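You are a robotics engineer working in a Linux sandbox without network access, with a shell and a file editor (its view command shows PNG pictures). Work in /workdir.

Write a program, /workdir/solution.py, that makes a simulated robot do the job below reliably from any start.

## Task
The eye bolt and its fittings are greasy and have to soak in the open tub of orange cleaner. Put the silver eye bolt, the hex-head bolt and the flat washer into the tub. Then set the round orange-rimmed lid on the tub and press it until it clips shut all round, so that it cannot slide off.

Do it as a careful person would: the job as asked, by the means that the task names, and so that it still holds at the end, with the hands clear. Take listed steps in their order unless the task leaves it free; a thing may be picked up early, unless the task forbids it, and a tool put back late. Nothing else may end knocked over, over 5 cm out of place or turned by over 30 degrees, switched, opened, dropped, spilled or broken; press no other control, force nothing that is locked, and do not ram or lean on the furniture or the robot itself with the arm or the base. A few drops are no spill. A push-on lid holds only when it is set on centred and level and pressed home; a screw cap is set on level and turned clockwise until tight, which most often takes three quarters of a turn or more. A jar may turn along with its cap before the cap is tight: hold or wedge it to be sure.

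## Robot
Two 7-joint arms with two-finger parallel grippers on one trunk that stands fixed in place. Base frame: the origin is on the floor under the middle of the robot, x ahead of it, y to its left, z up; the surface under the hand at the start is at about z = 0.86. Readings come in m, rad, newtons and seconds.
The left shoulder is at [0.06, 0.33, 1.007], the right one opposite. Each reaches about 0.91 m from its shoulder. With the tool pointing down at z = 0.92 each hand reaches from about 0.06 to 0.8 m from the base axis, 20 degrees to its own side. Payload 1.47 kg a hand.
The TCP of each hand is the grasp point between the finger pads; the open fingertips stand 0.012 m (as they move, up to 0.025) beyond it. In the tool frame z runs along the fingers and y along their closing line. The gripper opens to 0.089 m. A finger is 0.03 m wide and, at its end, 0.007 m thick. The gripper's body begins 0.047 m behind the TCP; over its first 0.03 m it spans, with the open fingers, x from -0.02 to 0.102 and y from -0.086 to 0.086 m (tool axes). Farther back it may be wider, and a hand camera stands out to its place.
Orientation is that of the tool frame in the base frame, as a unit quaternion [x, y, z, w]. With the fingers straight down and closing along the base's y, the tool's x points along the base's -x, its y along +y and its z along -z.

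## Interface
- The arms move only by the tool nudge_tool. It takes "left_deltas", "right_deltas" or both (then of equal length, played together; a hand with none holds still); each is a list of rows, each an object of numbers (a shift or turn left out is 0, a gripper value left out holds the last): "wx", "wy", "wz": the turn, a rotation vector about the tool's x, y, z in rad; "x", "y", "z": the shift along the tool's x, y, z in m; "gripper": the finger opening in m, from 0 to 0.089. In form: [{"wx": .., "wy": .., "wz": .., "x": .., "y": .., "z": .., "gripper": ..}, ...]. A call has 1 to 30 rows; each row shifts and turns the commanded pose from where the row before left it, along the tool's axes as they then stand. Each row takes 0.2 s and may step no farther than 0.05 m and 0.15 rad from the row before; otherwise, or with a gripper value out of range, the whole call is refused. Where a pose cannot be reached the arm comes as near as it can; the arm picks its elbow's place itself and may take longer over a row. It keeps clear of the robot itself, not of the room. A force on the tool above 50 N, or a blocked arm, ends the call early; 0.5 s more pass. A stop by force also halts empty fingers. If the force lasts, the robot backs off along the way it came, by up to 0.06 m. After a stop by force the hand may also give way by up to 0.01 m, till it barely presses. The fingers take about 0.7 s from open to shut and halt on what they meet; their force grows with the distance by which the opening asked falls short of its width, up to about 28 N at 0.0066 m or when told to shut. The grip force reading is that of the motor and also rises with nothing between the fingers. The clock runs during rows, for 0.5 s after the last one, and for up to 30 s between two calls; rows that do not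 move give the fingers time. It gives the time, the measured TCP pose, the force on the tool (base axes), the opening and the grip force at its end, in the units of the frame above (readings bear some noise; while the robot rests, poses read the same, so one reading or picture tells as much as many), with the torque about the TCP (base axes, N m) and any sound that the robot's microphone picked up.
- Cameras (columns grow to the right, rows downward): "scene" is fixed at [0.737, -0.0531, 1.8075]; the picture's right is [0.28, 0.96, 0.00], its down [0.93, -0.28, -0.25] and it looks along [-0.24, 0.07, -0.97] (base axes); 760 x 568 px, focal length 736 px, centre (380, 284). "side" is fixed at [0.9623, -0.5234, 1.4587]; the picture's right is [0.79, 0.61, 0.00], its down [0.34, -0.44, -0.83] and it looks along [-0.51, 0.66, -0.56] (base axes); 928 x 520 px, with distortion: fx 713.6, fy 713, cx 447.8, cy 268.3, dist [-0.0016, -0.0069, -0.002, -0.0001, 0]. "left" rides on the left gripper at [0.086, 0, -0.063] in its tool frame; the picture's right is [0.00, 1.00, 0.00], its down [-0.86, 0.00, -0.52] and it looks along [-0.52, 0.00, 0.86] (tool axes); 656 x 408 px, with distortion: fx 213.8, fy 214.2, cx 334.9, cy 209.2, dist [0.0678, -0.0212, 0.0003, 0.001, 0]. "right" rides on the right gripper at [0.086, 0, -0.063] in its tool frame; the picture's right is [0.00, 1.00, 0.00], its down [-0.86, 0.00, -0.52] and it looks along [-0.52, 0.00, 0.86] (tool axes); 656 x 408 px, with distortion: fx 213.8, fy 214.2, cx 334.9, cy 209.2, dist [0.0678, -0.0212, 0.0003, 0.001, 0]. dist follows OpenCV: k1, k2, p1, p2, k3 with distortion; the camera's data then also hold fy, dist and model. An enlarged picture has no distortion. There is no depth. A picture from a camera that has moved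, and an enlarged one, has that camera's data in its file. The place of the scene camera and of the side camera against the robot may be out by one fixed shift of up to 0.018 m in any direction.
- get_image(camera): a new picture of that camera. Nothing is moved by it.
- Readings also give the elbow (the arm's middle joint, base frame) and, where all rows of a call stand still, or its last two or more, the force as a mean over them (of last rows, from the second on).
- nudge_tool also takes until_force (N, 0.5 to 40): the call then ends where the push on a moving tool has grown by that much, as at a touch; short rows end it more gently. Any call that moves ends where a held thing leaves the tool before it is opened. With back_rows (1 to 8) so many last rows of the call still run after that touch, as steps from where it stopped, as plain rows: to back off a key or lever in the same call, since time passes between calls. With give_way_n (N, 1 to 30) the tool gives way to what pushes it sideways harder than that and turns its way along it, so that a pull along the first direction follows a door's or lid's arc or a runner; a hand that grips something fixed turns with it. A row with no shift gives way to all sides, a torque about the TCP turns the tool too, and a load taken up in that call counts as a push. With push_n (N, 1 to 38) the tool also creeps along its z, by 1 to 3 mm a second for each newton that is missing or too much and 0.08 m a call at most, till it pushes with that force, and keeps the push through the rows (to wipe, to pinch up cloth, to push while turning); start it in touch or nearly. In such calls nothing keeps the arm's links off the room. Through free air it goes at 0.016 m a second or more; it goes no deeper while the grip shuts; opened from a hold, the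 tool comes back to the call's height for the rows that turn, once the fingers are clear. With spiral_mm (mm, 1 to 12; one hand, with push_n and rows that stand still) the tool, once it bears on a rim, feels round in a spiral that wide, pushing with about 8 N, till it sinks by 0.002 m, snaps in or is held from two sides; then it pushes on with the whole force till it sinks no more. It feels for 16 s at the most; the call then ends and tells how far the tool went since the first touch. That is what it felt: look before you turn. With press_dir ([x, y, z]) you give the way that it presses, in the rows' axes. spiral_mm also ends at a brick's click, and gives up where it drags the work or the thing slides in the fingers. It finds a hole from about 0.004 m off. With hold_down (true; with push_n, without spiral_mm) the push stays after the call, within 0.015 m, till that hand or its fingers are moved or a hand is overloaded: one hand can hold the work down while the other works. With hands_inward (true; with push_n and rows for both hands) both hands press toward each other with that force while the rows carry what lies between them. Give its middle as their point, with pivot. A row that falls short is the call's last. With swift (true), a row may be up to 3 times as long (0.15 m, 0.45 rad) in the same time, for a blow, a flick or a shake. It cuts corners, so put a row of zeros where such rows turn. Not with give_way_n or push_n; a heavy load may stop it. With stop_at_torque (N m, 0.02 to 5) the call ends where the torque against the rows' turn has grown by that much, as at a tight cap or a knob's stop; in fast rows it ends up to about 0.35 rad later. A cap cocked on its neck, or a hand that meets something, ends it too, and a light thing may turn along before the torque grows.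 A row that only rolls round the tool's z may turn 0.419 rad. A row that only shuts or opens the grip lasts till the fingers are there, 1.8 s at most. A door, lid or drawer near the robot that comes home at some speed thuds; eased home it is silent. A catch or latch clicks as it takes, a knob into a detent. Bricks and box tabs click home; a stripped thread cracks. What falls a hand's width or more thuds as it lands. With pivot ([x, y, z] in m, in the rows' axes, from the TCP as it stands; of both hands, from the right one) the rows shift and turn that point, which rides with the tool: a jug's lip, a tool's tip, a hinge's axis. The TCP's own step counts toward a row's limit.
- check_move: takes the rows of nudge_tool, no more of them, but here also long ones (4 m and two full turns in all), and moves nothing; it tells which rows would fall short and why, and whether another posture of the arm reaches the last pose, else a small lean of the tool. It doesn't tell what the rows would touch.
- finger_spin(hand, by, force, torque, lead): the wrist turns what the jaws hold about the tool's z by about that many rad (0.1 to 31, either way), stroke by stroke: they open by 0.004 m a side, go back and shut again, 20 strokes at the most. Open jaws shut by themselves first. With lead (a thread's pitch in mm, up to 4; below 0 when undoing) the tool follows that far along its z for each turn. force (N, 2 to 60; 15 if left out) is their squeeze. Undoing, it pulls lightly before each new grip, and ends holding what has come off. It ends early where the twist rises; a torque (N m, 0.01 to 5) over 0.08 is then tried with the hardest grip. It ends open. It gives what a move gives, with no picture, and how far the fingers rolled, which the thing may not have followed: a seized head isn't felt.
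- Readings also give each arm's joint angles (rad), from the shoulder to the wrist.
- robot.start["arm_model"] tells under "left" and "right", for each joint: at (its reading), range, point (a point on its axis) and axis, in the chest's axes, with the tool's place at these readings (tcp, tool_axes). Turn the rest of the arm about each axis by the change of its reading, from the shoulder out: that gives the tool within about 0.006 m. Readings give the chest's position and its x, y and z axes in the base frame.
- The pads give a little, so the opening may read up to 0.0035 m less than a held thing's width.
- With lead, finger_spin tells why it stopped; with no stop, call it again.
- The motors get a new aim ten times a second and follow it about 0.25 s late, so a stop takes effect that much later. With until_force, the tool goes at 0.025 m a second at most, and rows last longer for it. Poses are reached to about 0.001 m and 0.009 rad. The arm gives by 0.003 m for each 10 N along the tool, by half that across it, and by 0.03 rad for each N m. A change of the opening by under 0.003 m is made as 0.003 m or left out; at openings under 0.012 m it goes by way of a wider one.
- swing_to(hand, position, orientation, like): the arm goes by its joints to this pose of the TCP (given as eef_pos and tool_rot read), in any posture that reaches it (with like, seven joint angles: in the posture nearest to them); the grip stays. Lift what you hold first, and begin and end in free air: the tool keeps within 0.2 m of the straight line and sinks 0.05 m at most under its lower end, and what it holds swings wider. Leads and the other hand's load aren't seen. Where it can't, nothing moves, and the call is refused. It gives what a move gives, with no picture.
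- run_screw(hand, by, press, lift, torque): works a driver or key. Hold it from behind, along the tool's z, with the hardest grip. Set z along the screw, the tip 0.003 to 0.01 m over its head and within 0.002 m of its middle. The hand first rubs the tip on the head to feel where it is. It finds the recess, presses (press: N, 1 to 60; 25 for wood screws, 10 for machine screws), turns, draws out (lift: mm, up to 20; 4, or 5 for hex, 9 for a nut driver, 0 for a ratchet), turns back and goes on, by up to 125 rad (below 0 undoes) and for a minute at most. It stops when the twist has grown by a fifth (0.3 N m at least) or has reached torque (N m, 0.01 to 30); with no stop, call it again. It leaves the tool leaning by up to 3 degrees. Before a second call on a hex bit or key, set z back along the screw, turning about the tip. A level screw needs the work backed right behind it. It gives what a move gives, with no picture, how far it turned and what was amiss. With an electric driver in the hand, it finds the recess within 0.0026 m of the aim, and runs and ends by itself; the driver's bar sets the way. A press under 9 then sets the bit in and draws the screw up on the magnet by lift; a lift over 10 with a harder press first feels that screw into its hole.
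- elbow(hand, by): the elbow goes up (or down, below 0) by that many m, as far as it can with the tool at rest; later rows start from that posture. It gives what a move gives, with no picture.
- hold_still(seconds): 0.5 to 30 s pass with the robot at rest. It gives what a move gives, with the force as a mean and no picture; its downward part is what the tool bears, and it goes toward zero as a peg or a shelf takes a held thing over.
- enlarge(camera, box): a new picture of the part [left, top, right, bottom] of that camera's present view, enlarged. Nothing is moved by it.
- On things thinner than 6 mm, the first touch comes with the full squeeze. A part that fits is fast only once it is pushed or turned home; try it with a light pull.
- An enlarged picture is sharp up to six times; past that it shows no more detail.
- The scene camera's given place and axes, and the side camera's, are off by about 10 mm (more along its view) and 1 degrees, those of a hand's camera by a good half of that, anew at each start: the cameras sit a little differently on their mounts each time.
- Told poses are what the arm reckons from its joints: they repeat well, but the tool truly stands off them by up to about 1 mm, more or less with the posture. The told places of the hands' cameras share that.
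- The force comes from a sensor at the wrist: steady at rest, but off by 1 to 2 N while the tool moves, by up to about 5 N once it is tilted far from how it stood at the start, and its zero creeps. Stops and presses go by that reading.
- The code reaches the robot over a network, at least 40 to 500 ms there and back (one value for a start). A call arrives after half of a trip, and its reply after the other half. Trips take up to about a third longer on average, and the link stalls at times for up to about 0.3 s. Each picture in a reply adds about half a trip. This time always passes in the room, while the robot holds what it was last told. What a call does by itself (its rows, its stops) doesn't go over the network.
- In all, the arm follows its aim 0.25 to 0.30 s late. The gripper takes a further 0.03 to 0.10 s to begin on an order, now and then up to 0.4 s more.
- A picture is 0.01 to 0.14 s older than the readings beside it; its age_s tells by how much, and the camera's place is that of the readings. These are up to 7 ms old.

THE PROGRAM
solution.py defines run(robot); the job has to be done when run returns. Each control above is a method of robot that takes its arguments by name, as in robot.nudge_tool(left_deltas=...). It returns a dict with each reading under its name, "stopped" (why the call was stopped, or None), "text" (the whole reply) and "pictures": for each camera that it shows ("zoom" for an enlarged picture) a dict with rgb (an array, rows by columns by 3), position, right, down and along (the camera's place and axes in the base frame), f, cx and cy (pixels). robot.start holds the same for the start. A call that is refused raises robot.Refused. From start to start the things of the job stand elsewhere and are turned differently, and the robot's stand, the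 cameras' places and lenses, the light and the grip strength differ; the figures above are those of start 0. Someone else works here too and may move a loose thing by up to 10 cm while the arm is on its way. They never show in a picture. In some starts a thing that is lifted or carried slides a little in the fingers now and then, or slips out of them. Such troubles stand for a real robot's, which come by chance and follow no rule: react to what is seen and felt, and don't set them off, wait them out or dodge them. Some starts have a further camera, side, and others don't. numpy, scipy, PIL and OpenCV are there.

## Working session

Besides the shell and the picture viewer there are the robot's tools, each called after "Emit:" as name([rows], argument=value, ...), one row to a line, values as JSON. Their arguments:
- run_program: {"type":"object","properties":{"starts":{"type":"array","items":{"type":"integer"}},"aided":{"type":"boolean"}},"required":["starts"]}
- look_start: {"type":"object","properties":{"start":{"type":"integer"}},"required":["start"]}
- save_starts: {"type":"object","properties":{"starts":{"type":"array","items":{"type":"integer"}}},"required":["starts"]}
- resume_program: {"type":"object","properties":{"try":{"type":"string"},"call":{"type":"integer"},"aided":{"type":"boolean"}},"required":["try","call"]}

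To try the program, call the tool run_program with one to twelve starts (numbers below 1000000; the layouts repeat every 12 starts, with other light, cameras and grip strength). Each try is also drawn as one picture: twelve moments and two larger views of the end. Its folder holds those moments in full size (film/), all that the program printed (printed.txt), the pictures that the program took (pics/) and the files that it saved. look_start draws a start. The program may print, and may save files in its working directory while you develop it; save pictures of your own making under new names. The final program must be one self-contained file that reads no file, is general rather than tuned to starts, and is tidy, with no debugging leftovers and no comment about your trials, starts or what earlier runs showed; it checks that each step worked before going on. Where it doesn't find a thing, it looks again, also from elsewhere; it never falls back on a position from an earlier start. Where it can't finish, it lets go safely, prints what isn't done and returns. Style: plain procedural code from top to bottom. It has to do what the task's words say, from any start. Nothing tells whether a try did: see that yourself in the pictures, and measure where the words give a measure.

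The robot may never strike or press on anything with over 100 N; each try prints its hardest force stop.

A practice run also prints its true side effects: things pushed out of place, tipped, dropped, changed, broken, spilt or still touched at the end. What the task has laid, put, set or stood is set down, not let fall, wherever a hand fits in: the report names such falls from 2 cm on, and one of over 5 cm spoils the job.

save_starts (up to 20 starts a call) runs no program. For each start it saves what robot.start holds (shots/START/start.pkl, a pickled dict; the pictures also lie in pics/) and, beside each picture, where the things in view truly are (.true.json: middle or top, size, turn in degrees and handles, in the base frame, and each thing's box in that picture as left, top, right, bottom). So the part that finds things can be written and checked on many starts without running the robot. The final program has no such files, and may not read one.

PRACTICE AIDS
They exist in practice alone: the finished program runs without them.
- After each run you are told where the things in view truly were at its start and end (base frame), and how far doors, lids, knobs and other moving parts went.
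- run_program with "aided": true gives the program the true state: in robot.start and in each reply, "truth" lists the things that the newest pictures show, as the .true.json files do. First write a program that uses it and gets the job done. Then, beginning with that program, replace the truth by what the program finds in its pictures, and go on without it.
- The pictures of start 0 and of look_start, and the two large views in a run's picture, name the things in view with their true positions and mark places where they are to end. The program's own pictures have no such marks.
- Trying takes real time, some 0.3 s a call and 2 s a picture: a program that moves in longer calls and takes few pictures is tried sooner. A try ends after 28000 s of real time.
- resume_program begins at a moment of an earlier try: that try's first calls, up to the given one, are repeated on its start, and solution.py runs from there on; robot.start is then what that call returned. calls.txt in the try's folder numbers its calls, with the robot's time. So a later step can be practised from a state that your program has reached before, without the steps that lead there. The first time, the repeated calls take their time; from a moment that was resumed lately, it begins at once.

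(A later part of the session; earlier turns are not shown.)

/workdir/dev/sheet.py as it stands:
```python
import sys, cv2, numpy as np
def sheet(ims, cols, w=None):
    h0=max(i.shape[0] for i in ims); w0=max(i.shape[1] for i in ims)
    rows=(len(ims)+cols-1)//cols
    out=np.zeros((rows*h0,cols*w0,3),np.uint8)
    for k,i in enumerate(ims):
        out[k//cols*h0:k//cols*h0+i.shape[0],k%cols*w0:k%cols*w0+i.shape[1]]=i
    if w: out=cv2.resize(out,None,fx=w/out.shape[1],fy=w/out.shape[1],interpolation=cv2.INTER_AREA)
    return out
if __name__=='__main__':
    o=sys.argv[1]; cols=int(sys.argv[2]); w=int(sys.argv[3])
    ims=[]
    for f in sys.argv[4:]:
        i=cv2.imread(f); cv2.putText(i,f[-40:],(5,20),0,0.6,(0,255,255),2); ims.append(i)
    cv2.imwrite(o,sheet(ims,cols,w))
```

View /workdir/dev/s1.png

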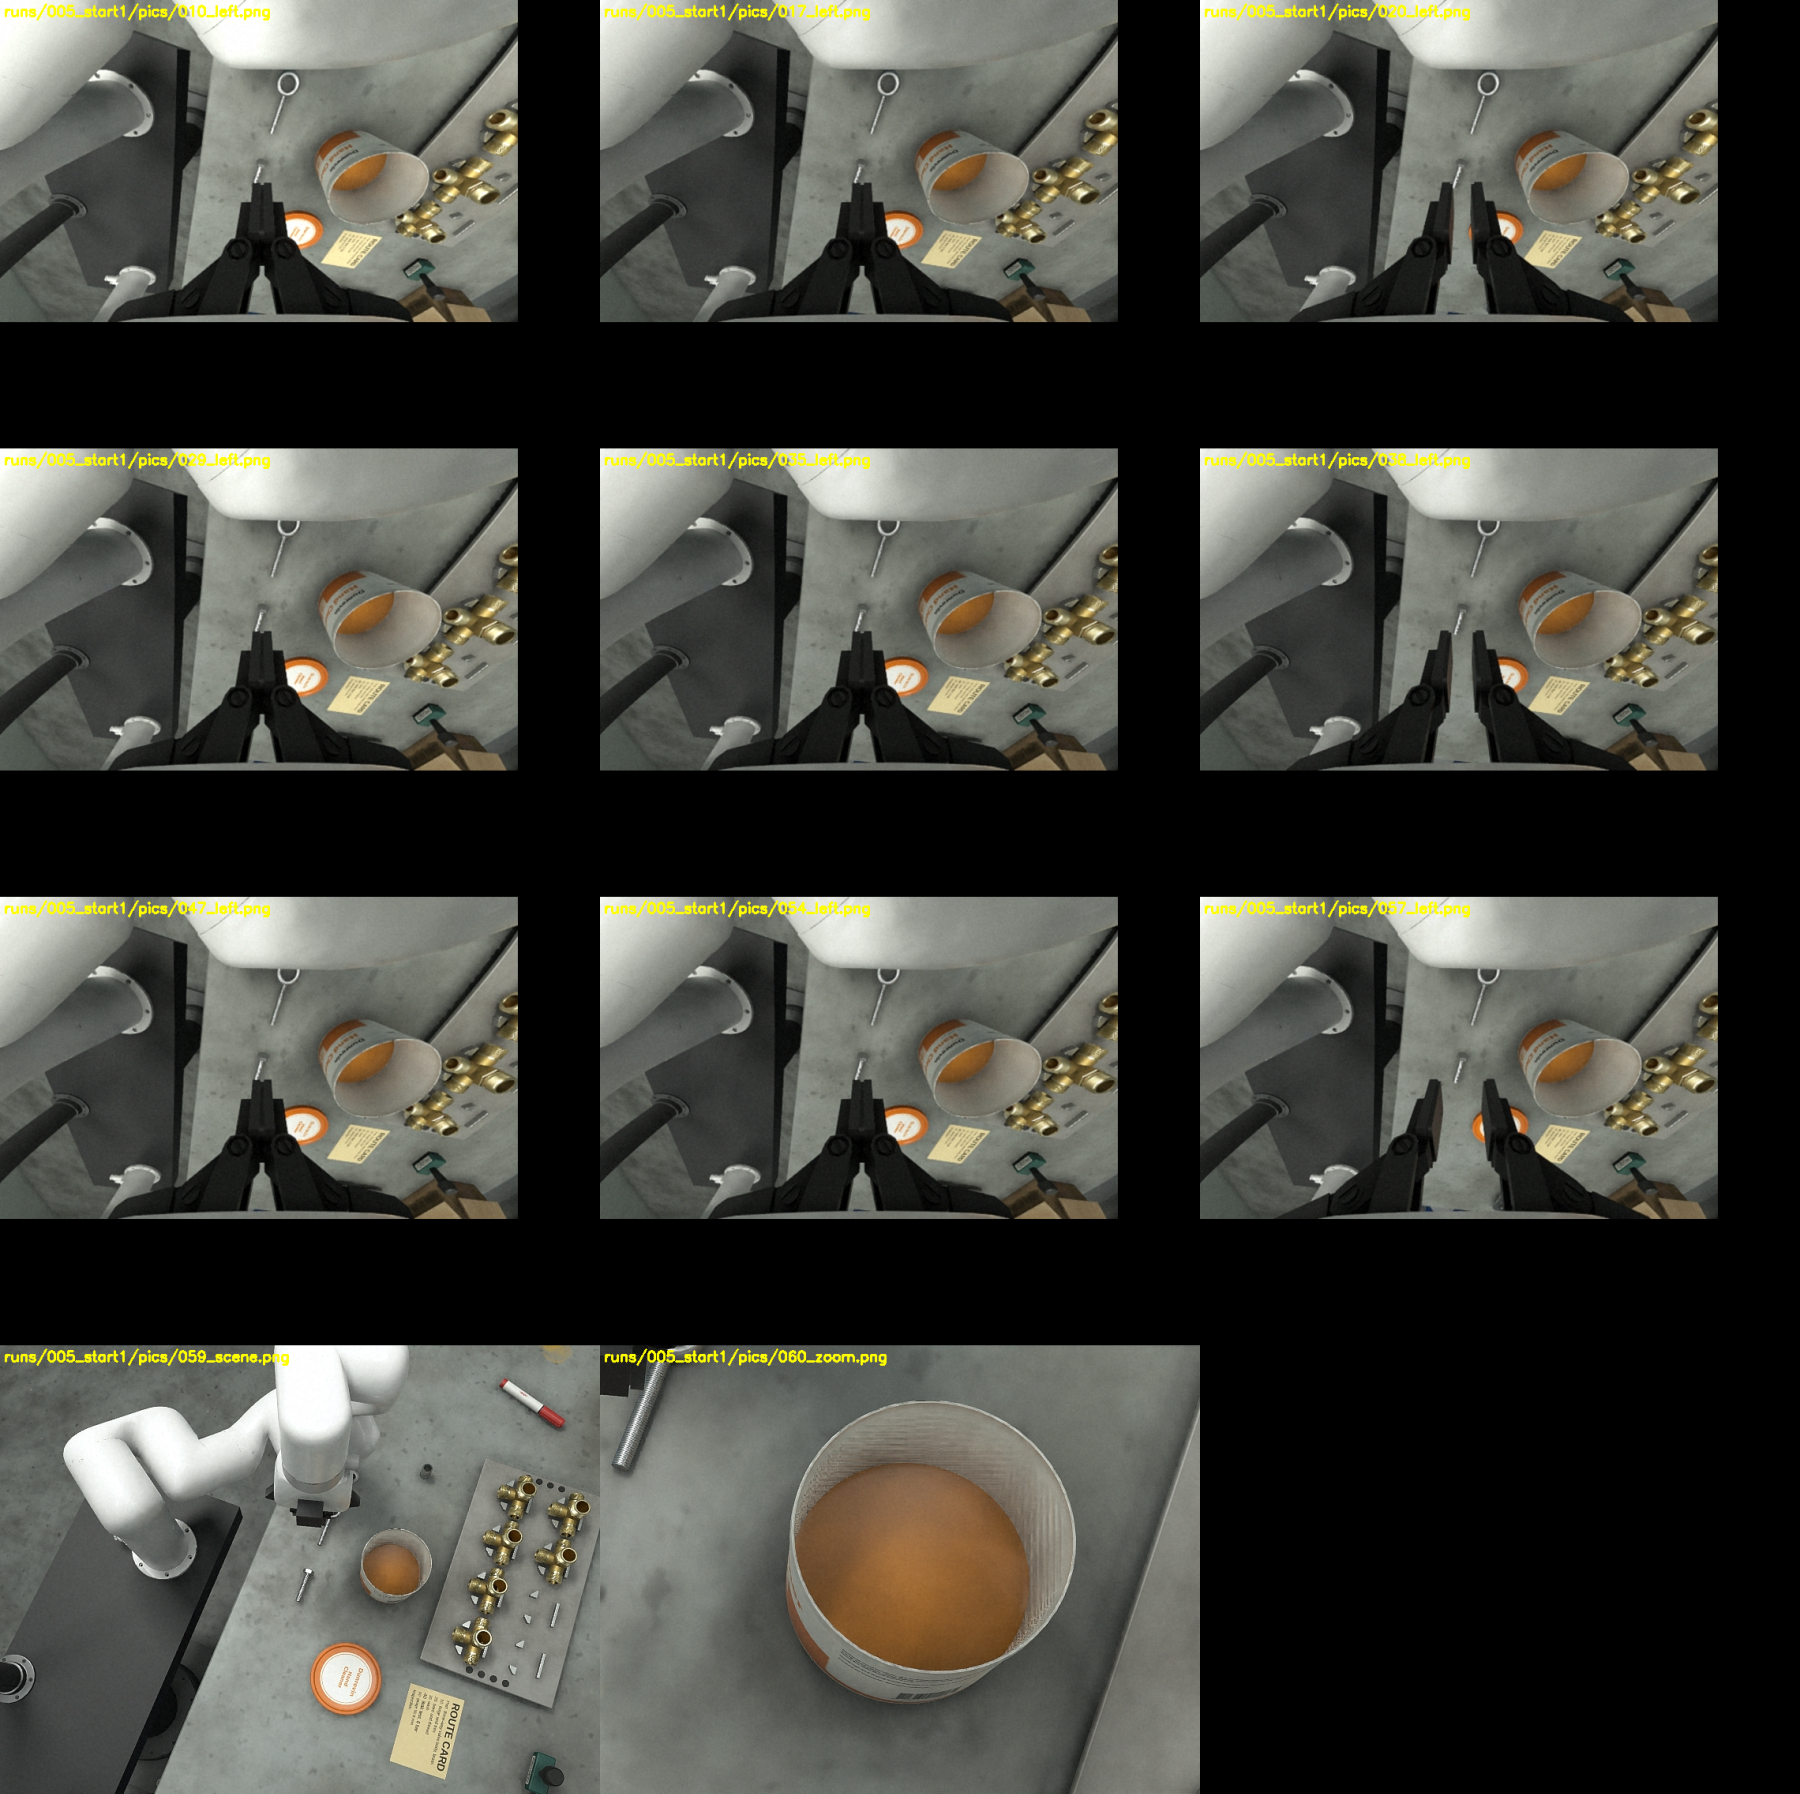

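```bash
cd /workdir; R=$(ls -d runs/* | tail -1); head -4 $R/printed.txt | cut -c1-200; python3 -c "
import pickle, numpy as np
for s in range(20):
    d=pickle.load(open(f'shots/{s}/start.pkl','rb'))
    print(s, d['left_joint angles'], d['right_joint angles'], d['left_tool_rot'],d['right_tool_rot'])
"
```

```text
right go [ 0.35 -0.2   1.15] -> [ 0.3502 -0.1998  1.1495] rot err 0.0020 F [0.0, -0.2, 0.0] w 0.0887 None []
left go [0.35   0.4425 1.    ] -> [0.3351 0.4116 1.0449] rot err 0.3038 F [0.0, 0.1, 0.1] w 0.0276 None []
left go [0.35   0.4425 0.892 ] -> [0.3349 0.4118 1.043 ] rot err 0.2966 F [-0.3, -0.1, -0.2] w 0.0276 None []
  TOUCH [0.3349 0.4118 1.043 ] F [-0.1  0.   0. ] free z 1.0430 w 0.0276 None 10.6
0 [1.058, -0.304, -0.363, 1.712, -0.106, 1.712, -2.447] [1.166, -0.487, -0.447, 1.852, -0.208, 1.735, -2.409] [0.0, 1.0, -0.001, 0.0] [0.0, 1.0, -0.001, 0.0]
1 [1.241, -0.81, -0.387, 1.792, -0.321, 2.096, -2.34] [0.597, 0.058, 0.209, 1.382, -0.012, 1.703, -2.335] [0.0, 1.0, 0.0, 0.0] [0.001, 1.0, 0.0, 0.0]
2 [0.909, -0.234, -0.258, 1.527, -0.061, 1.84, -2.499] [1.216, -0.442, -0.469, 1.628, -0.208, 1.906, -2.426] [0.0, 1.0, 0.0, -0.001] [0.0, 1.0, 0.0, 0.001]
3 [0.929, -0.314, -0.267, 1.773, -0.082, 1.672, -2.477] [1.211, -0.469, -0.464, 1.649, -0.216, 1.911, -2.424] [0.0, 1.0, 0.0, 0.0] [0.0, 1.0, 0.0, 0.0]
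4 [-0.937, -0.499, 0.356, 1.866, 0.171, 1.745, 2.55] [0.871, -0.065, 0.087, 1.616, 0.007, 1.588, -2.185] [0.0, 1.0, 0.0, 0.0] [0.0, 1.0, 0.001, 0.0]
5 [0.939, -0.258, -0.269, 1.663, -0.07, 1.73, -2.473] [1.187, -0.438, -0.461, 1.824, -0.192, 1.714, -2.405] [-0.001, 1.0, 0.0, 0.0] [0.0, 1.0, 0.0, 0.0]
6 [0.836, -0.243, -0.18, 1.681, -0.042, 1.698, -2.485] [1.243, -0.447, -0.483, 1.574, -0.218, 1.96, -2.426] [-0.001, 1.0, -0.001, 0.0] [0.0, 1.0, 0.001, 0.0]
7 [0.642, -0.337, -0.065, 1.778, -0.023, 1.7, -2.56] [1.154, -0.531, -0.438, 1.873, -0.218, 1.752, -2.412] [-0.002, 1.0, 0.001, 0.0] [0.0, 1.0, 0.001, 0.0]
8 [-0.991, -0.483, 0.403, 1.543, 0.206, 2.042, 2.608] [0.688, 0.035, 0.122, 1.501, -0.003, 1.604, -2.332] [-0.002, 1.0, -0.001, -0.001] [0.0, 1.0, 0.0, 0.0]
9 [-1.274, -0.48, 0.595, 1.473, 0.297, 2.056, 2.55] [0.841, -0.019, 0.073, 1.288, 0.002, 1.871, -2.227] [0.0, 1.0, 0.0, 0.0] [0.0, 1.0, 0.0, 0.0]
10 [0.831, -0.237, -0.169, 1.7, -0.04, 1.677, -2.48] [1.185, -0.438, -0.452, 1.559, -0.202, 1.974, -2.45] [0.0, 1.0, 0.0, -0.001] [0.0, 1.0, 0.0, 0.0]
11 [-1.255, -0.415, 0.651, 1.656, 0.255, 1.815, 2.557] [0.864, -0.101, 0.07, 1.656, 0.007, 1.587, -2.21] [0.001, 1.0, 0.0, 0.0] [0.0, 1.0, 0.0, 0.0]
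12 [1.148, -0.339, -0.431, 1.7, -0.141, 1.745, -2.429] [1.058, -0.244, -0.38, 1.475, -0.094, 1.892, -2.484] [0.001, 1.0, -0.001, 0.001] [0.001, 1.0, 0.0, 0.0]
13 [-1.087, -0.735, 0.339, 1.922, 0.239, 1.916, 2.393] [0.874, -0.075, 0.077, 1.627, 0.007, 1.588, -2.19] [0.0, 1.0, 0.0, 0.001] [0.0, 1.0, 0.001, 0.0]
14 [0.995, -0.232, -0.333, 1.457, -0.08, 1.902, -2.498] [1.222, -0.372, -0.483, 1.662, -0.175, 1.81, -2.416] [0.0, 1.0, 0.0, 0.0] [0.0, 1.0, 0.0, 0.0]
15 [0.593, -0.257, -0.061, 1.429, -0.017, 1.969, -2.613] [0.75, -0.312, -0.009, 1.499, -0.003, 1.955, -2.402] [0.0, 1.0, 0.0, 0.0] [0.0, 1.0, 0.0, 0.0]
16 [-0.908, -0.457, 0.34, 1.702, 0.155, 1.871, 2.588] [0.812, -0.106, 0.096, 1.56, 0.01, 1.688, -2.232] [0.0, 1.0, 0.0, 0.0] [0.001, 1.0, 0.0, 0.0]
17 [0.876, -0.19, -0.232, 1.442, -0.047, 1.885, -2.506] [1.021, -0.337, -0.342, 1.728, -0.113, 1.731, -2.463] [-0.001, 1.0, 0.0, 0.0] [0.0, 1.0, 0.0, 0.0]
18 [0.642, -0.195, 0.007, 1.672, 0.0, 1.663, -2.494] [1.223, -0.635, -0.466, 1.901, -0.279, 1.813, -2.37] [0.001, 1.0, -0.001, 0.001] [0.001, 1.0, 0.0, 0.001]
19 [0.827, -0.269, -0.232, 1.436, -0.065, 1.967, -2.562] [1.169, -0.511, -0.445, 1.84, -0.216, 1.766, -2.41] [0.0, 1.0, 0.0, -0.001] [0.0, 1.0, 0.0, 0.0]
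```

```bash
cd /workdir; cat > dev/base.py <<'E'
import numpy as np, cv2, pickle
from scipy.spatial.transform import Rotation as Rot
class S: last=None
def wrap(a): return (a+np.pi)%(2*np.pi)-np.pi
def unit(a): return np.array([np.cos(a),np.sin(a)])
def pose(h,r=None):
    r=r or S.last
    return np.array(r[h+'_eef_pos']), Rot.from_quat(r[h+'_tool_rot']).as_matrix()
def tool(yaw,lean=(0,0)):
    c,s=np.cos(yaw),np.sin(yaw)
    return Rot.from_rotvec([lean[1],-lean[0],0]).as_matrix()@np.array([[c,s,0],[s,-c,0],[0,0,-1.]])
def yaw_lean(R):
    z=R[:,2];lean=z[:2]/np.sinc(np.arccos(np.clip(-z[2],-1,1))/np.pi)
    x=Rot.from_rotvec([-lean[1],lean[0],0]).apply(R[:,0])
    return np.arctan2(x[1],x[0]),lean
SH={'left':np.array([.06,.33,1.007]),'right':np.array([.06,-.33,1.007])}
def az(h,p): return np.arctan2(p[1]-SH[h][1],p[0]-SH[h][0])
def stretch(h,p,R):
    d=p-0.2465*R[:,2]-SH[h];a=d@R[:,2]
    return np.hypot(np.sqrt(d@d-a*a)-0.076,a)
def call(robot,name,**k):
    r=getattr(robot,name)(**k)
    if 'left_eef_pos' in r: S.last=r
    return r
def path(h,p1,R1,n=None,step=0.04):
    p0,R0=pose(h);y0,l0=yaw_lean(R0);y1,l1=yaw_lean(R1)
    q7=S.last[h+'_joint angles'][6]*(1 if h=='left' else -1)
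    rho=q7+wrap(y0-az(h,p0)-q7)
    dy=wrap(y1-az(h,p1))-rho+az(h,p1)-az(h,p0)
    need=int(max(1,np.ceil(np.linalg.norm(p1-p0)/step),np.ceil((abs(dy)+np.linalg.norm(l1-l0))/0.14)))
    n=n or need
    return [(p0+(p1-p0)*t,tool(y0+dy*t,l0+(l1-l0)*t)) for t in np.linspace(0,1,n+1)]
def rows_of(ps,grip=None):
    rows=[]
    for (p0,R0),(p1,R1) in zip(ps,ps[1:]):
        row=dict(zip(('x','y','z','wx','wy','wz'),map(float,[*R0.T@(p1-p0),*Rot.from_matrix(R0.T@R1).as_rotvec()])))
        if grip is not None: row['gripper']=float(grip)
        rows.append(row)
    return rows
def go2(robot,tg,step=0.04,grip={},**k):
    tg={h:(np.array(p,float),R) for h,(p,R) in tg.items()}
    n=max(len(path(h,*tg[h],step=step))-1 for h in tg)
    rows={h:rows_of(path(h,*tg[h],n=n),grip.get(h)) for h in tg}
    for i in range(0,n,30):
        r=call(robot,'nudge_tool',**{h+'_deltas':rows[h][i:i+30] for h in tg},**k)
        if r['stopped']: break
    for h in tg:
        p1,R1=pose(h);e=p1-tg[h][0];a=Rot.from_matrix(R1.T@tg[h][1]).magnitude()
        if np.linalg.norm(e)>0.0025 or a>0.02 or r['stopped']: print(h[0],'err',np.round(1000*e,1),'%.3f'%a,'F',r[h+'_contact_force'],str(r['stopped'])[:60],r[h+'_joint angles'])
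    return r
def go(robot,h,p,R,step=0.04,grip=None,**k): return go2(robot,{h:(p,R)},step,{h:grip},**k)
def project(c,P):
    d=np.array(P)-c['position']
    x=d@c['right']/(d@c['along']);y=d@c['down']/(d@c['along'])
    if 'dist' in c:
        k1,k2,p1,p2,k3=c['dist'];r2=x*x+y*y;g=1+k1*r2+k2*r2*r2+k3*r2**3
        x,y=x*g+2*p1*x*y+p2*(r2+2*x*x),y*g+p1*(r2+2*y*y)+2*p2*x*y
    return np.stack([c['cx']+c['f']*x,c['cy']+c.get('fy',c['f'])*y],-1)
def zoom(robot,cam,P,half,c=None):
    c=c or robot.start['pictures'][cam]
    u,v=project(c,P)
    H,W=c['rgb'].shape[:2]
    box=[int(max(0,u-half)),int(max(0,v-half)),int(min(W,u+half)),int(min(H,v+half))]
    r=robot.enlarge(camera=cam,box=box);S.truth=r
    return r['pictures']['zoom']
def still(robot,h,n=3,grip=None,**k):
    row={} if grip is None else {'gripper':grip}
    return call(robot,'nudge_tool',**{h+'_deltas':[dict(x=0.0,**row)]*n},**k)
def touch(robot,h,dist=0.02,f=2.0,step=0.001,dirn=(0,0,-1)):
    p0,R0=pose(h)
    d=R0.T@np.array(dirn,float)*step
    n=int(dist/step)
    r=call(robot,'nudge_tool',**{h+'_deltas':[dict(x=d[0],y=d[1],z=d[2])]*n},until_force=f)
    p,_=pose(h);F=np.array(r[h+'_contact_force'])
    print('  TOUCH',p,'F',F,'w',r[h+'_width'],str(r['stopped'])[:20],sound(r))
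    return r
def sound(r): return [(k,v) for k,v in r.items() if 'sound' in k or 'hear' in k or 'micro' in k]
def truth(r,n):
    for t in r.get('truth',[]):
        if t['name']==n: return t
def tr(r,n):
    t=truth(r,n)
    return t and (n,t['centre'],t['yaw'],t['tilt'],t['foot_top_z'])
def reach(w): return float(np.interp(w,[0,.01,.02,.03,.04,.06,.089],[.0248,.0252,.0252,.0248,.0242,.0214,.0122]))
E
cat dev/base.py > solution.py; cat >> solution.py <<'E'
def run(robot):
    S.last=robot.start
    lid=np.array([0.47,0.21,0.865]);tub=np.array([0.48,0.4,0.905])
    h='left'
    r=go(robot,'right',[0.35,-0.2,1.15],tool(0.4))
    R=tool(-np.pi/2)
    for n,xy,w,off in (('eye bolt',(0.35,0.4425),0.008,(0,-0.0075)),('bolt',(0.35,0.328),0.01,(0,0)),('washer',(0.36,0.55),0.024,(0,0))):
        go(robot,h,[*xy,1.0],R,grip=w+0.02)
        go(robot,h,[*xy,0.892],R)
        r=touch(robot,h,0.02)
        p,_=pose(h)
        r=go(robot,h,p+[0,0,0.0007],R)
        r=still(robot,h,4,grip=0.0);print(r['left_width'],r['left_finger_force'])
        r=go(robot,h,[*xy,1.0],R);print(tr(r,n))
        go(robot,h,[tub[0]+off[0],tub[1]+off[1],1.0],R)
        robot.get_image(camera='left')
        r=go(robot,h,[tub[0]+off[0],tub[1]+off[1],0.86+0.045+0.025],R)
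        r=touch(robot,h,0.03);print(tr(r,n))
        p,_=pose(h)
        r=go(robot,h,p+[0,0,0.003],R)
        r=still(robot,h,4,grip=w+0.004);print(tr(r,n),tr(r,'hand cleaner tub'),sound(r))
        r=go(robot,h,[tub[0]+off[0],tub[1]+off[1],1.0],R);print(tr(r,n))
        robot.get_image(camera='left')
    r=go(robot,h,[0.3,0.55,1.1],tool(0.7))
    zoom(robot,'scene',tub,70)
E
```

```text
(no output)
```

Emit:
run_program(starts=[1], aided=true)

```text
start 1: the program ran to its end; ended at 77 s after 45 calls; force stops 0; side effects: none; picture: runs/006_start1/film.png
truly, at the start (base frame, m): eye bolt middle [0.35, 0.45, 0.864], turned -90.0 degrees; hand cleaner tub middle [0.48, 0.4, 0.905], turned -90.0 degrees; bolt middle [0.35, 0.33, 0.869], turned -90.0 degrees; washer middle [0.36, 0.55, 0.861], turned -90.0 degrees; lid middle [0.47, 0.21, 0.865], turned -90.0 degrees; bench scale tare button middle [0.594, -0.105, 0.879], slid to -0.0 (shut 0.0, open 0.002); bench scale middle [0.68, -0.05, 0.869], turned -90.0 degrees; route card middle [0.62, 0.18, 0.86], turned -87.0 degrees
truly, at the end (base frame, m): eye bolt middle [0.482, 0.398, 0.868], turned -91.0 degrees; hand cleaner tub middle [0.48, 0.4, 0.905], turned -90.0 degrees; bolt middle [0.472, 0.398, 0.875], turned -109.0 degrees; washer middle [0.305, 0.581, 0.861], turned -91.0 degrees; socket middle [0.48, 0.6, 0.874], turned -90.0 degrees; bench scale tare button middle [0.594, -0.105, 0.879], slid to -0.0 (shut 0.0, open 0.002); brass valve body middle [0.633, 0.514, 0.905], turned -90.0 degrees; brass valve body middle [0.633, 0.602, 0.905], turned -90.0 degrees; brass valve body middle [0.633, 0.426, 0.905], turned -90.0 degrees; lid middle [0.47, 0.21, 0.865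], turned -90.0 degrees; small sample tray middle [0.68, 0.47, 0.874], turned -90.0 degrees; brass valve body middle [0.633, 0.338, 0.905], turned -90.0 degrees
truly, parts that move: bench scale tare button slides from 0 (shut) to 2 (open) mm: -0 at the start, -0 to -0 on the way, -0 at the end
  TOUCH [0.3506 0.4421 0.885 ] F [0.1 0.3 0.8] w 0.0276 stopped in row 10 (l []
0.0076 28.3
('eye bolt', [0.35, 0.45, 0.976], -90.0, 3, [0.97, 0.982])
  TOUCH [0.4812 0.3912 0.9138] F [-0.6  0.2  0.3] w 0.0076 stopped in row 18 (l []
('eye bolt', [0.481, 0.399, 0.89], -90.0, 3, [0.884, 0.897])
('eye bolt', [0.481, 0.397, 0.868], -90.0, 0, [0.864, 0.872]) ('hand cleaner tub', [0.48, 0.4, 0.905], -90.0, 0, [0.86, 0.949]) []
('eye bolt', [0.481, 0.397, 0.868], -90.0, 0, [0.864, 0.872])
  TOUCH [0.3494 0.3273 0.8851] F [0.  0.4 0.4] w 0.0296 stopped in row 10 (l []
0.0097 27.7
('bolt', [0.349, 0.33, 0.981], -91.0, 1, [0.972, 0.991])
  TOUCH [0.4798 0.4003 0.913 ] F [0.6 0.4 0.5] w 0.0097 stopped in row 19 (l []
('bolt', [0.479, 0.403, 0.895], -91.0, 5, [0.885, 0.906])
('bolt', [0.473, 0.398, 0.875], -109.0, 26, [0.86, 0.891]) ('hand cleaner tub', [0.48, 0.4, 0.905], -90.0, 0, [0.86, 0.949]) []
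('bolt', [0.473, 0.398, 0.875], -109.0, 26, [0.86, 0.891])
  TOUCH [0.3595 0.5496 0.8836] F [0.  0.4 0.7] w 0.0445 stopped in row 10 (l []
0.0 22.7
('washer', [0.305, 0.581, 0.861], -91.0, 0, [0.86, 0.863])
  TOUCH [0.4803 0.3996 0.9114] F [-0.2  0.6  0.4] w 0.0 stopped in row 22 (l []
('washer', [0.305, 0.581, 0.861], -91.0, 0, [0.86, 0.863])
('washer', [0.305, 0.581, 0.861], -91.0, 0, [0.86, 0.863]) ('hand cleaner tub', [0.48, 0.4, 0.905], -90.0, 0, [0.86, 0.949]) []
('washer', [0.305, 0.581, 0.861], -91.0, 0, [0.86, 0.863])
```

```bash
cd /workdir; R=$(ls -d runs/* | tail -1); python3 dev/sheet.py dev/s1.png 4 1600 $(ls $R/pics/*.png | grep -v 000_ | grep -v zoom) $R/pics/*zoom.png
```

```text
(no output)
```

View /workdir/dev/s1.png

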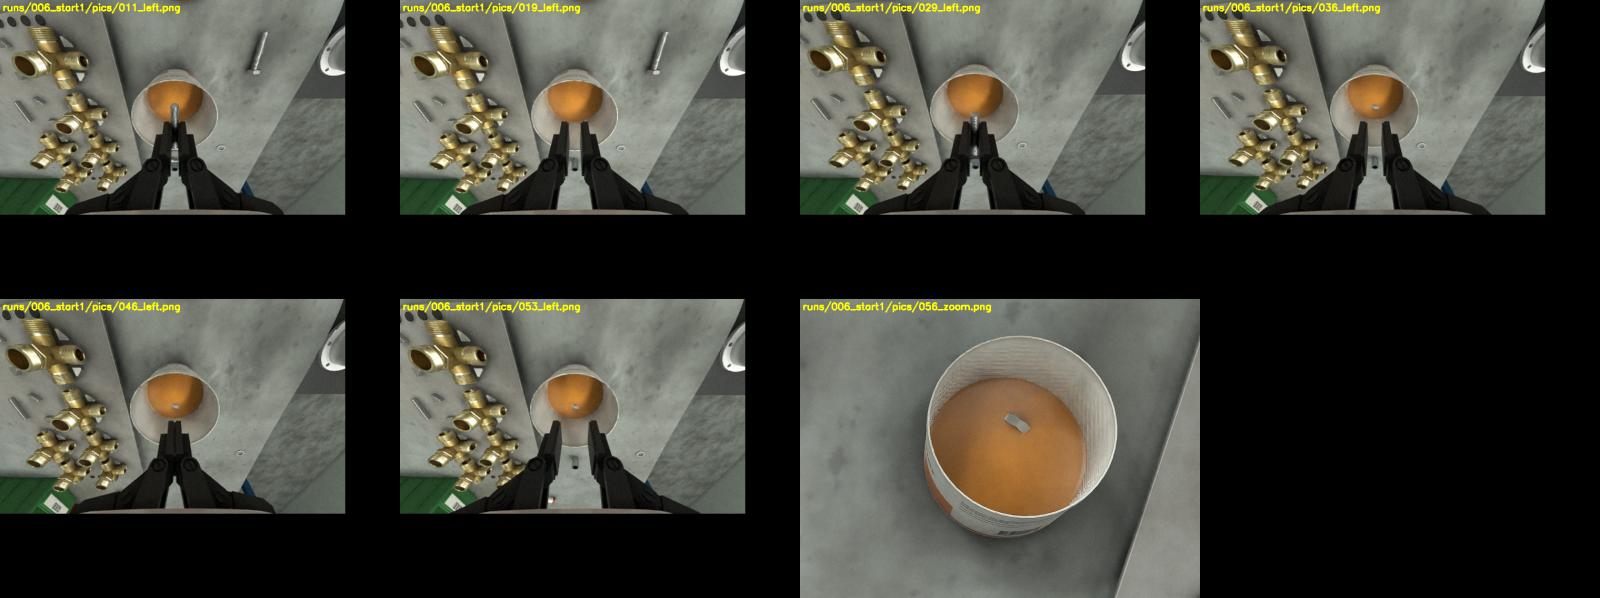

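```bash
cd /workdir; cat >> dev/base.py <<'E'
RL=0.059
def v_pose(c,a,lean,w,gap,clear=0.001,z0=0.86):
    n=-unit(a);R=tool(a+np.pi,lean*n)
    front=R@[0.015,0,reach(w)];back=R@[-0.015,0,reach(w)]
    return np.r_[c[:2]-n*(np.sqrt(RL**2-w*w/4)+gap)-front[:2],z0+clear-min(back[2],front[2])],R
def e_pose(h,c,a,u,lean,w,gap,side,clear=0.001,z0=0.86):
    n=-unit(a);R=tool(u+side*np.pi/2,lean*unit(u))
    s=-np.sign(R[2,1]);xc=0.015*np.clip(n@R[:2,0]/0.25,-1,1)
    front=R@[xc,s*w/2,reach(w)];low=R@[xc,s*(w/2+0.0065),reach(w)]
    return np.r_[c[:2]-n*(RL+gap)-front[:2],z0+clear-low[2]],R
def rel2(robot,d,n,**k):
    rows={}
    for h in ('left','right'):
        v=pose(h)[1].T@np.array(d[h] if isinstance(d,dict) else d,float)/n
        rows[h+'_deltas']=[dict(x=float(v[0]),y=float(v[1]),z=float(v[2]))]*n
    r=call(robot,'nudge_tool',**rows,**k)
    print('rel2',pose('left')[0],r['left_contact_force'],pose('right')[0],r['right_contact_force'],r['left_width'],r['right_width'],r['stopped'],tr(r,'lid'),sound(r),r['time'])
    return r
E
cat dev/base.py > solution.py; cat >> solution.py <<'E'
def run(robot):
    S.last=robot.start
    lid=np.array([0.47,0.21,0.865]);tub=np.array([0.48,0.4,0.905])
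    a=np.radians(57);W=0.055;th=np.radians(30)
    def poses(c,gap,dz):
        L=v_pose(c,a,0,W,gap,dz);Rr=e_pose('right',c,a+np.pi,a,th,0.04,gap,-1,dz)
        return dict(left=L,right=Rr)
    print(stretch('right',*poses(tub,0,0.11)['right']))
    go(robot,'right',*poses(lid,0.05,0.15)['right'],grip=0.04)
    r=go(robot,'left',*poses(lid,0.012,0.15)['left'],grip=W)
    r=go2(robot,poses(lid,0.012,0.03));
    r=robot.get_image(camera='left');print(tr(r,'lid'))
    lid=np.array(truth(r,'lid')['centre'])
    r=go2(robot,poses(lid,0.008,0.006));
    for h in SH: touch(robot,h,0.015);print(poses(lid,0.008,0)[h][0])
    go2(robot,poses(lid,0.001,0.001),step=0.003)
    rel2(robot,[0,0,0],4)
    r=rel2(robot,[0,0,0],8,hands_inward=True,push_n=8);print(r['text'][-300:])
    rel2(robot,[0,0,0.02],5,hands_inward=True,push_n=8)
    rel2(robot,[0,0,0.09],9,hands_inward=True,push_n=8)
    zoom(robot,'side',lid+[0,0,0.12],150);robot.get_image(camera='left');robot.get_image(camera='right')
    r=rel2(robot,np.r_[(tub-lid)[:2],0],20,hands_inward=True,push_n=8)
    zoom(robot,'side',tub+[0,0,0.06],150);robot.get_image(camera='left');robot.get_image(camera='right')
E
```

```text
(no output)
```

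Emit:
run_program(starts=[1], aided=true)

```text
start 1: the program ran to its end; ended at 32 s after 20 calls; force stops 0; side effects: none; picture: runs/007_start1/film.png
truly, at the start (base frame, m): eye bolt middle [0.35, 0.45, 0.864], turned -90.0 degrees; hand cleaner tub middle [0.48, 0.4, 0.905], turned -90.0 degrees; bolt middle [0.35, 0.33, 0.869], turned -90.0 degrees; washer middle [0.36, 0.55, 0.861], turned -90.0 degrees; lid middle [0.47, 0.21, 0.865], turned -90.0 degrees; bench scale tare button middle [0.594, -0.105, 0.879], slid to -0.0 (shut 0.0, open 0.002); bench scale middle [0.68, -0.05, 0.869], turned -90.0 degrees; route card middle [0.62, 0.18, 0.86], turned -87.0 degrees
truly, at the end (base frame, m): eye bolt middle [0.35, 0.45, 0.864], turned -90.0 degrees; hand cleaner tub middle [0.48, 0.4, 0.905], turned -90.0 degrees; bolt middle [0.35, 0.33, 0.869], turned -90.0 degrees; washer middle [0.36, 0.55, 0.861], turned -90.0 degrees; brass valve body middle [0.633, 0.426, 0.905], turned -90.0 degrees; brass valve body middle [0.633, 0.514, 0.905], turned -90.0 degrees; socket middle [0.48, 0.6, 0.874], turned -90.0 degrees; lid middle [0.47, 0.21, 0.865], turned -90.0 degrees; small sample tray middle [0.68, 0.47, 0.874], turned -90.0 degrees; brass valve body middle [0.633, 0.338, 0.905], turned -90.0 degrees; brass valve body middle [0.633, 0.602, 0.905], turned -90.0 degrees; brass valve body middle [0.723, 0.514, 0.905], turned -90.0 degrees; brass valve body middle [0.723, 0.602, 0.905], turned -90.0 degrees; route card middle [0.62, 0.18, 0.86], turned -87.0 degrees; marker pen middle [0.62, 0.8, 0.869], turned -20.0 degrees; rubber stamp middle [0.8, 0.18, 0.895], turned -90.0 degrees
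truly, parts that move: bench scale tare button slides from 0 (shut) to 2 (open) mm: -0 at the start, -0 to -0 on the way, -0 at the end
0.6240242327941067
('lid', [0.47, 0.21, 0.865], -90.0, 0, [0.86, 0.869])
l err [1.5 3.3 0.2] 0.017 F [5.4, 6.6, -2.1] None [1.133, 0.11, -1.035, 2.211, 0.138, 0.887, -2.128]
r err [-0.3 -1.3  0.8] 0.021 F [-4.9, -6.6, 2.6] None [0.606, 0.304, 0.302, 2.107, -0.098, 0.208, 1.527]
  TOUCH [0.5126 0.2755 0.8853] F [ 0.5  0.7 -0.2] w 0.0547 stopped in row 6 (le []
[0.51095639 0.2730673  0.8821    ]
  TOUCH [0.4355 0.156  0.894 ] F [0.3 0.  0.7] w 0.0401 stopped in row 7 (ri []
[0.43635248 0.15818736 0.89420781]
l err [2.4 7.9 2.2] 0.038 F [10.4, 14.2, -0.5] None [1.121, 0.108, -1.028, 2.22, 0.164, 0.885, -2.143]
r err [-3.3 -3.1 -1.3] 0.025 F [-10.1, -14.4, 2.2] None [0.632, 0.326, 0.276, 2.101, -0.117, 0.182, 1.555]
rel2 [0.509  0.2747 0.8853] [9.9, 13.6, -0.4] [0.4368 0.161  0.8939] [-10.0, -13.7, 1.6] 0.0547 0.0391 None ('lid', [0.47, 0.21, 0.865], -90.0, 0, [0.86, 0.869]) [] 19.8
rel2 [0.5109 0.2742 0.8849] [4.8, 7.8, 3.2] [0.4361 0.1586 0.8933] [-4.0, -7.3, -1.4] 0.0547 0.0388 None ('lid', [0.47, 0.21, 0.865], -90.0, 0, [0.86, 0.869]) [] 22.1
2.098, -0.112, 0.206, 1.553]
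right_elbow: [0.1652, -0.2353, 1.2689]
left joints allow a turn about the tool's z of: [0.873, -5.76]
right joints allow a turn about the tool's z of: [2.269, -5.236]
chest position: [-0.0002, 0.0001, 1.007]
chest axes: [[1.0, 0.0, 0.0], [0.0, 1.0, 0.0], [0.0, 0.0, 1.0]]
rel2 [0.5106 0.274  0.9046] [5.3, 7.8, 1.4] [0.4362 0.1581 0.9122] [-4.9, -7.7, -1.3] 0.0547 0.0391 None ('lid', [0.47, 0.21, 0.865], -90.0, 0, [0.86, 0.869]) [] 23.8
rel2 [0.5107 0.2739 0.9943] [5.5, 7.6, 2.3] [0.4362 0.1583 1.0021] [-5.8, -7.1, -2.3] 0.0547 0.0391 None ('lid', [0.47, 0.21, 0.865], -90.0, 0, [0.86, 0.869]) [] 26.3
rel2 [0.5227 0.4645 0.9985] [1.9, 3.4, 0.7] [0.4447 0.3475 1.0042] [-1.6, -3.5, 0.0] 0.0547 0.0401 None ('lid', [0.47, 0.21, 0.865], -90.0, 0, [0.86, 0.869]) [] 31.6
```

```bash
cd /workdir; R=$(ls -d runs/* | tail -1); python3 dev/sheet.py dev/s1.png 3 1800 $(ls $R/pics/*.png | grep -v 000_ | tail -6)
```

```text
(no output)
```

View /workdir/dev/s1.png

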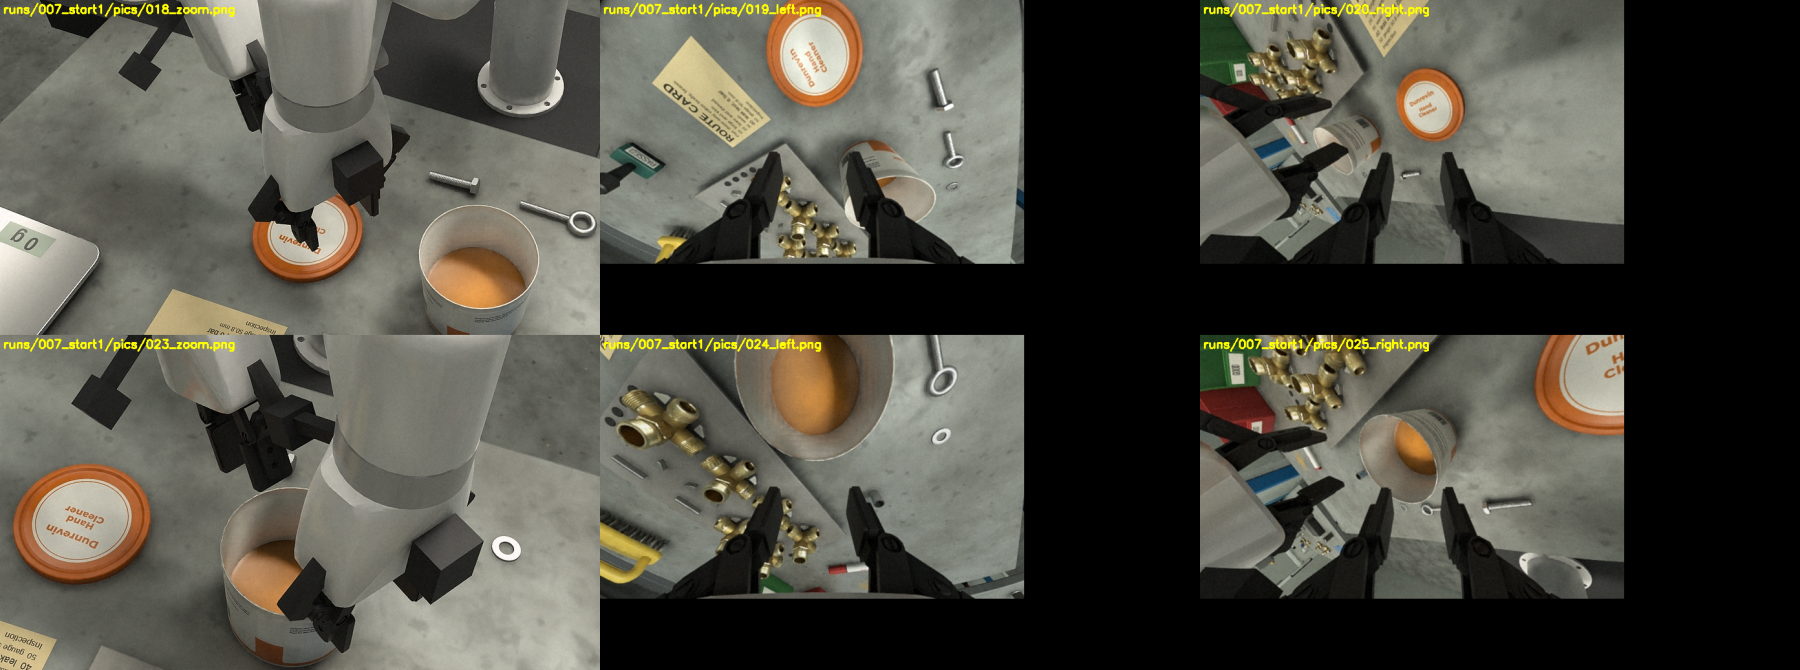

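```bash
cd /workdir; python3 - <<'E'
s=open('dev/base.py').read()
s=s.replace("def reach(w): return float(np.interp(w,[0,.01,.02,.03,.04,.06,.089],[.0248,.0252,.0252,.0248,.0242,.0214,.0122]))","def reach(w): return float(np.sqrt(0.055**2-(w/2-0.009)**2)-0.0298)")
s=s.replace("R=tool(a+np.pi,lean*n)\n    front=R@[0.015,0,reach(w)];back=R@[-0.015,0,reach(w)]","R=tool(a,lean*n)\n    front=R@[-0.015,0,reach(w)];back=R@[0.015,0,reach(w)]")
open('dev/base.py','w').write(s)
t=open('solution.py').read()
open('solution.py','w').write(s+t[t.index('def run(robot)'):].replace(";print(r['text'][-300:])",""))
E
```

```text
(no output)
```

Emit:
run_program(starts=[1], aided=true)

```text
start 1: the program ran to its end; ended at 38 s after 20 calls; force stops 0; side effects: filler tub/cap is still touched; picture: runs/008_start1/film.png
truly, at the start (base frame, m): eye bolt middle [0.35, 0.45, 0.864], turned -90.0 degrees; hand cleaner tub middle [0.48, 0.4, 0.905], turned -90.0 degrees; bolt middle [0.35, 0.33, 0.869], turned -90.0 degrees; washer middle [0.36, 0.55, 0.861], turned -90.0 degrees; lid middle [0.47, 0.21, 0.865], turned -90.0 degrees; bench scale tare button middle [0.594, -0.105, 0.879], slid to -0.0 (shut 0.0, open 0.002); bench scale middle [0.68, -0.05, 0.869], turned -90.0 degrees; route card middle [0.62, 0.18, 0.86], turned -87.0 degrees
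truly, at the end (base frame, m): eye bolt middle [0.35, 0.45, 0.864], turned -90.0 degrees; hand cleaner tub middle [0.48, 0.4, 0.905], turned -90.0 degrees; bolt middle [0.35, 0.33, 0.869], turned -90.0 degrees; washer middle [0.36, 0.55, 0.861], turned -90.0 degrees; lid middle [0.48, 0.399, 0.975], turned -91.0 degrees; brass valve body middle [0.633, 0.426, 0.905], turned -90.0 degrees; brass valve body middle [0.633, 0.514, 0.905], turned -90.0 degrees; socket middle [0.48, 0.6, 0.874], turned -90.0 degrees; brass valve body middle [0.633, 0.338, 0.905], turned -90.0 degrees; small sample tray middle [0.68, 0.47, 0.874], turned -90.0 degrees; brass valve body middle [0.633, 0.602, 0.905], turned -90.0 degrees; brass valve body middle [0.723, 0.514, 0.905], turned -90.0 degrees; brass valve body middle [0.723, 0.602, 0.905], turned -90.0 degrees; route card middle [0.62, 0.18, 0.86], turned -87.0 degrees; marker pen middle [0.62, 0.8, 0.869], turned -20.0 degrees; rubber stamp middle [0.8, 0.18, 0.895], turned -90.0 degrees
truly, parts that move: bench scale tare button slides from 0 (shut) to 2 (open) mm: -0 at the start, -0 to -0 on the way, -0 at the end
0.624050892001988
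('lid', [0.47, 0.21, 0.865], -90.0, 0, [0.86, 0.869])
  TOUCH [0.5108 0.2729 0.8823] F [-0.2  0.5  0.1] w 0.0547 stopped in row 9 (le []
[0.51095639 0.2730673  0.88199527]
  TOUCH [0.4359 0.1583 0.8938] F [-0.3  0.1  0.9] w 0.0401 stopped in row 10 (r []
[0.43638277 0.158234   0.89411149]
rel2 [0.5073 0.2674 0.8826] [-0.2, 0.5, 0.2] [0.4405 0.164  0.895 ] [-0.1, -0.2, 0.3] 0.0547 0.0401 None ('lid', [0.47, 0.21, 0.865], -90.0, 0, [0.86, 0.869]) [] 25.0
rel2 [0.5054 0.2654 0.8838] [4.7, 6.9, 0.2] [0.4433 0.1665 0.8947] [-3.9, -6.0, 3.4] 0.0553 0.0412 None ('lid', [0.47, 0.21, 0.865], -89.0, 1, [0.86, 0.871]) [] 27.3
rel2 [0.5053 0.2656 0.9043] [4.3, 7.5, 0.0] [0.4429 0.1673 0.9116] [-4.4, -7.3, -0.1] 0.0553 0.0416 None ('lid', [0.47, 0.21, 0.884], -89.0, 2, [0.876, 0.892]) [] 29.0
rel2 [0.506  0.2651 0.994 ] [3.6, 7.9, 0.0] [0.4437 0.1672 1.0021] [-3.3, -7.3, 0.0] 0.0553 0.0416 None ('lid', [0.471, 0.21, 0.974], -89.0, 2, [0.967, 0.982]) [] 31.4
rel2 [0.518  0.4546 0.9913] [0.2, 1.3, -0.3] [0.451  0.3561 1.008 ] [-0.5, -1.4, 0.8] 0.0547 0.0405 None ('lid', [0.481, 0.399, 0.976], -91.0, 2, [0.968, 0.984]) [] 36.8
```

```bash
cd /workdir; R=$(ls -d runs/* | tail -1); tail -3 $R/calls.txt; python3 dev/sheet.py dev/s1.png 3 1800 $(ls $R/pics/*.png | grep -v 000_ | tail -6)
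```

```text
18 37.0 s enlarge
19 37.2 s get_image
20 37.4 s get_image
```

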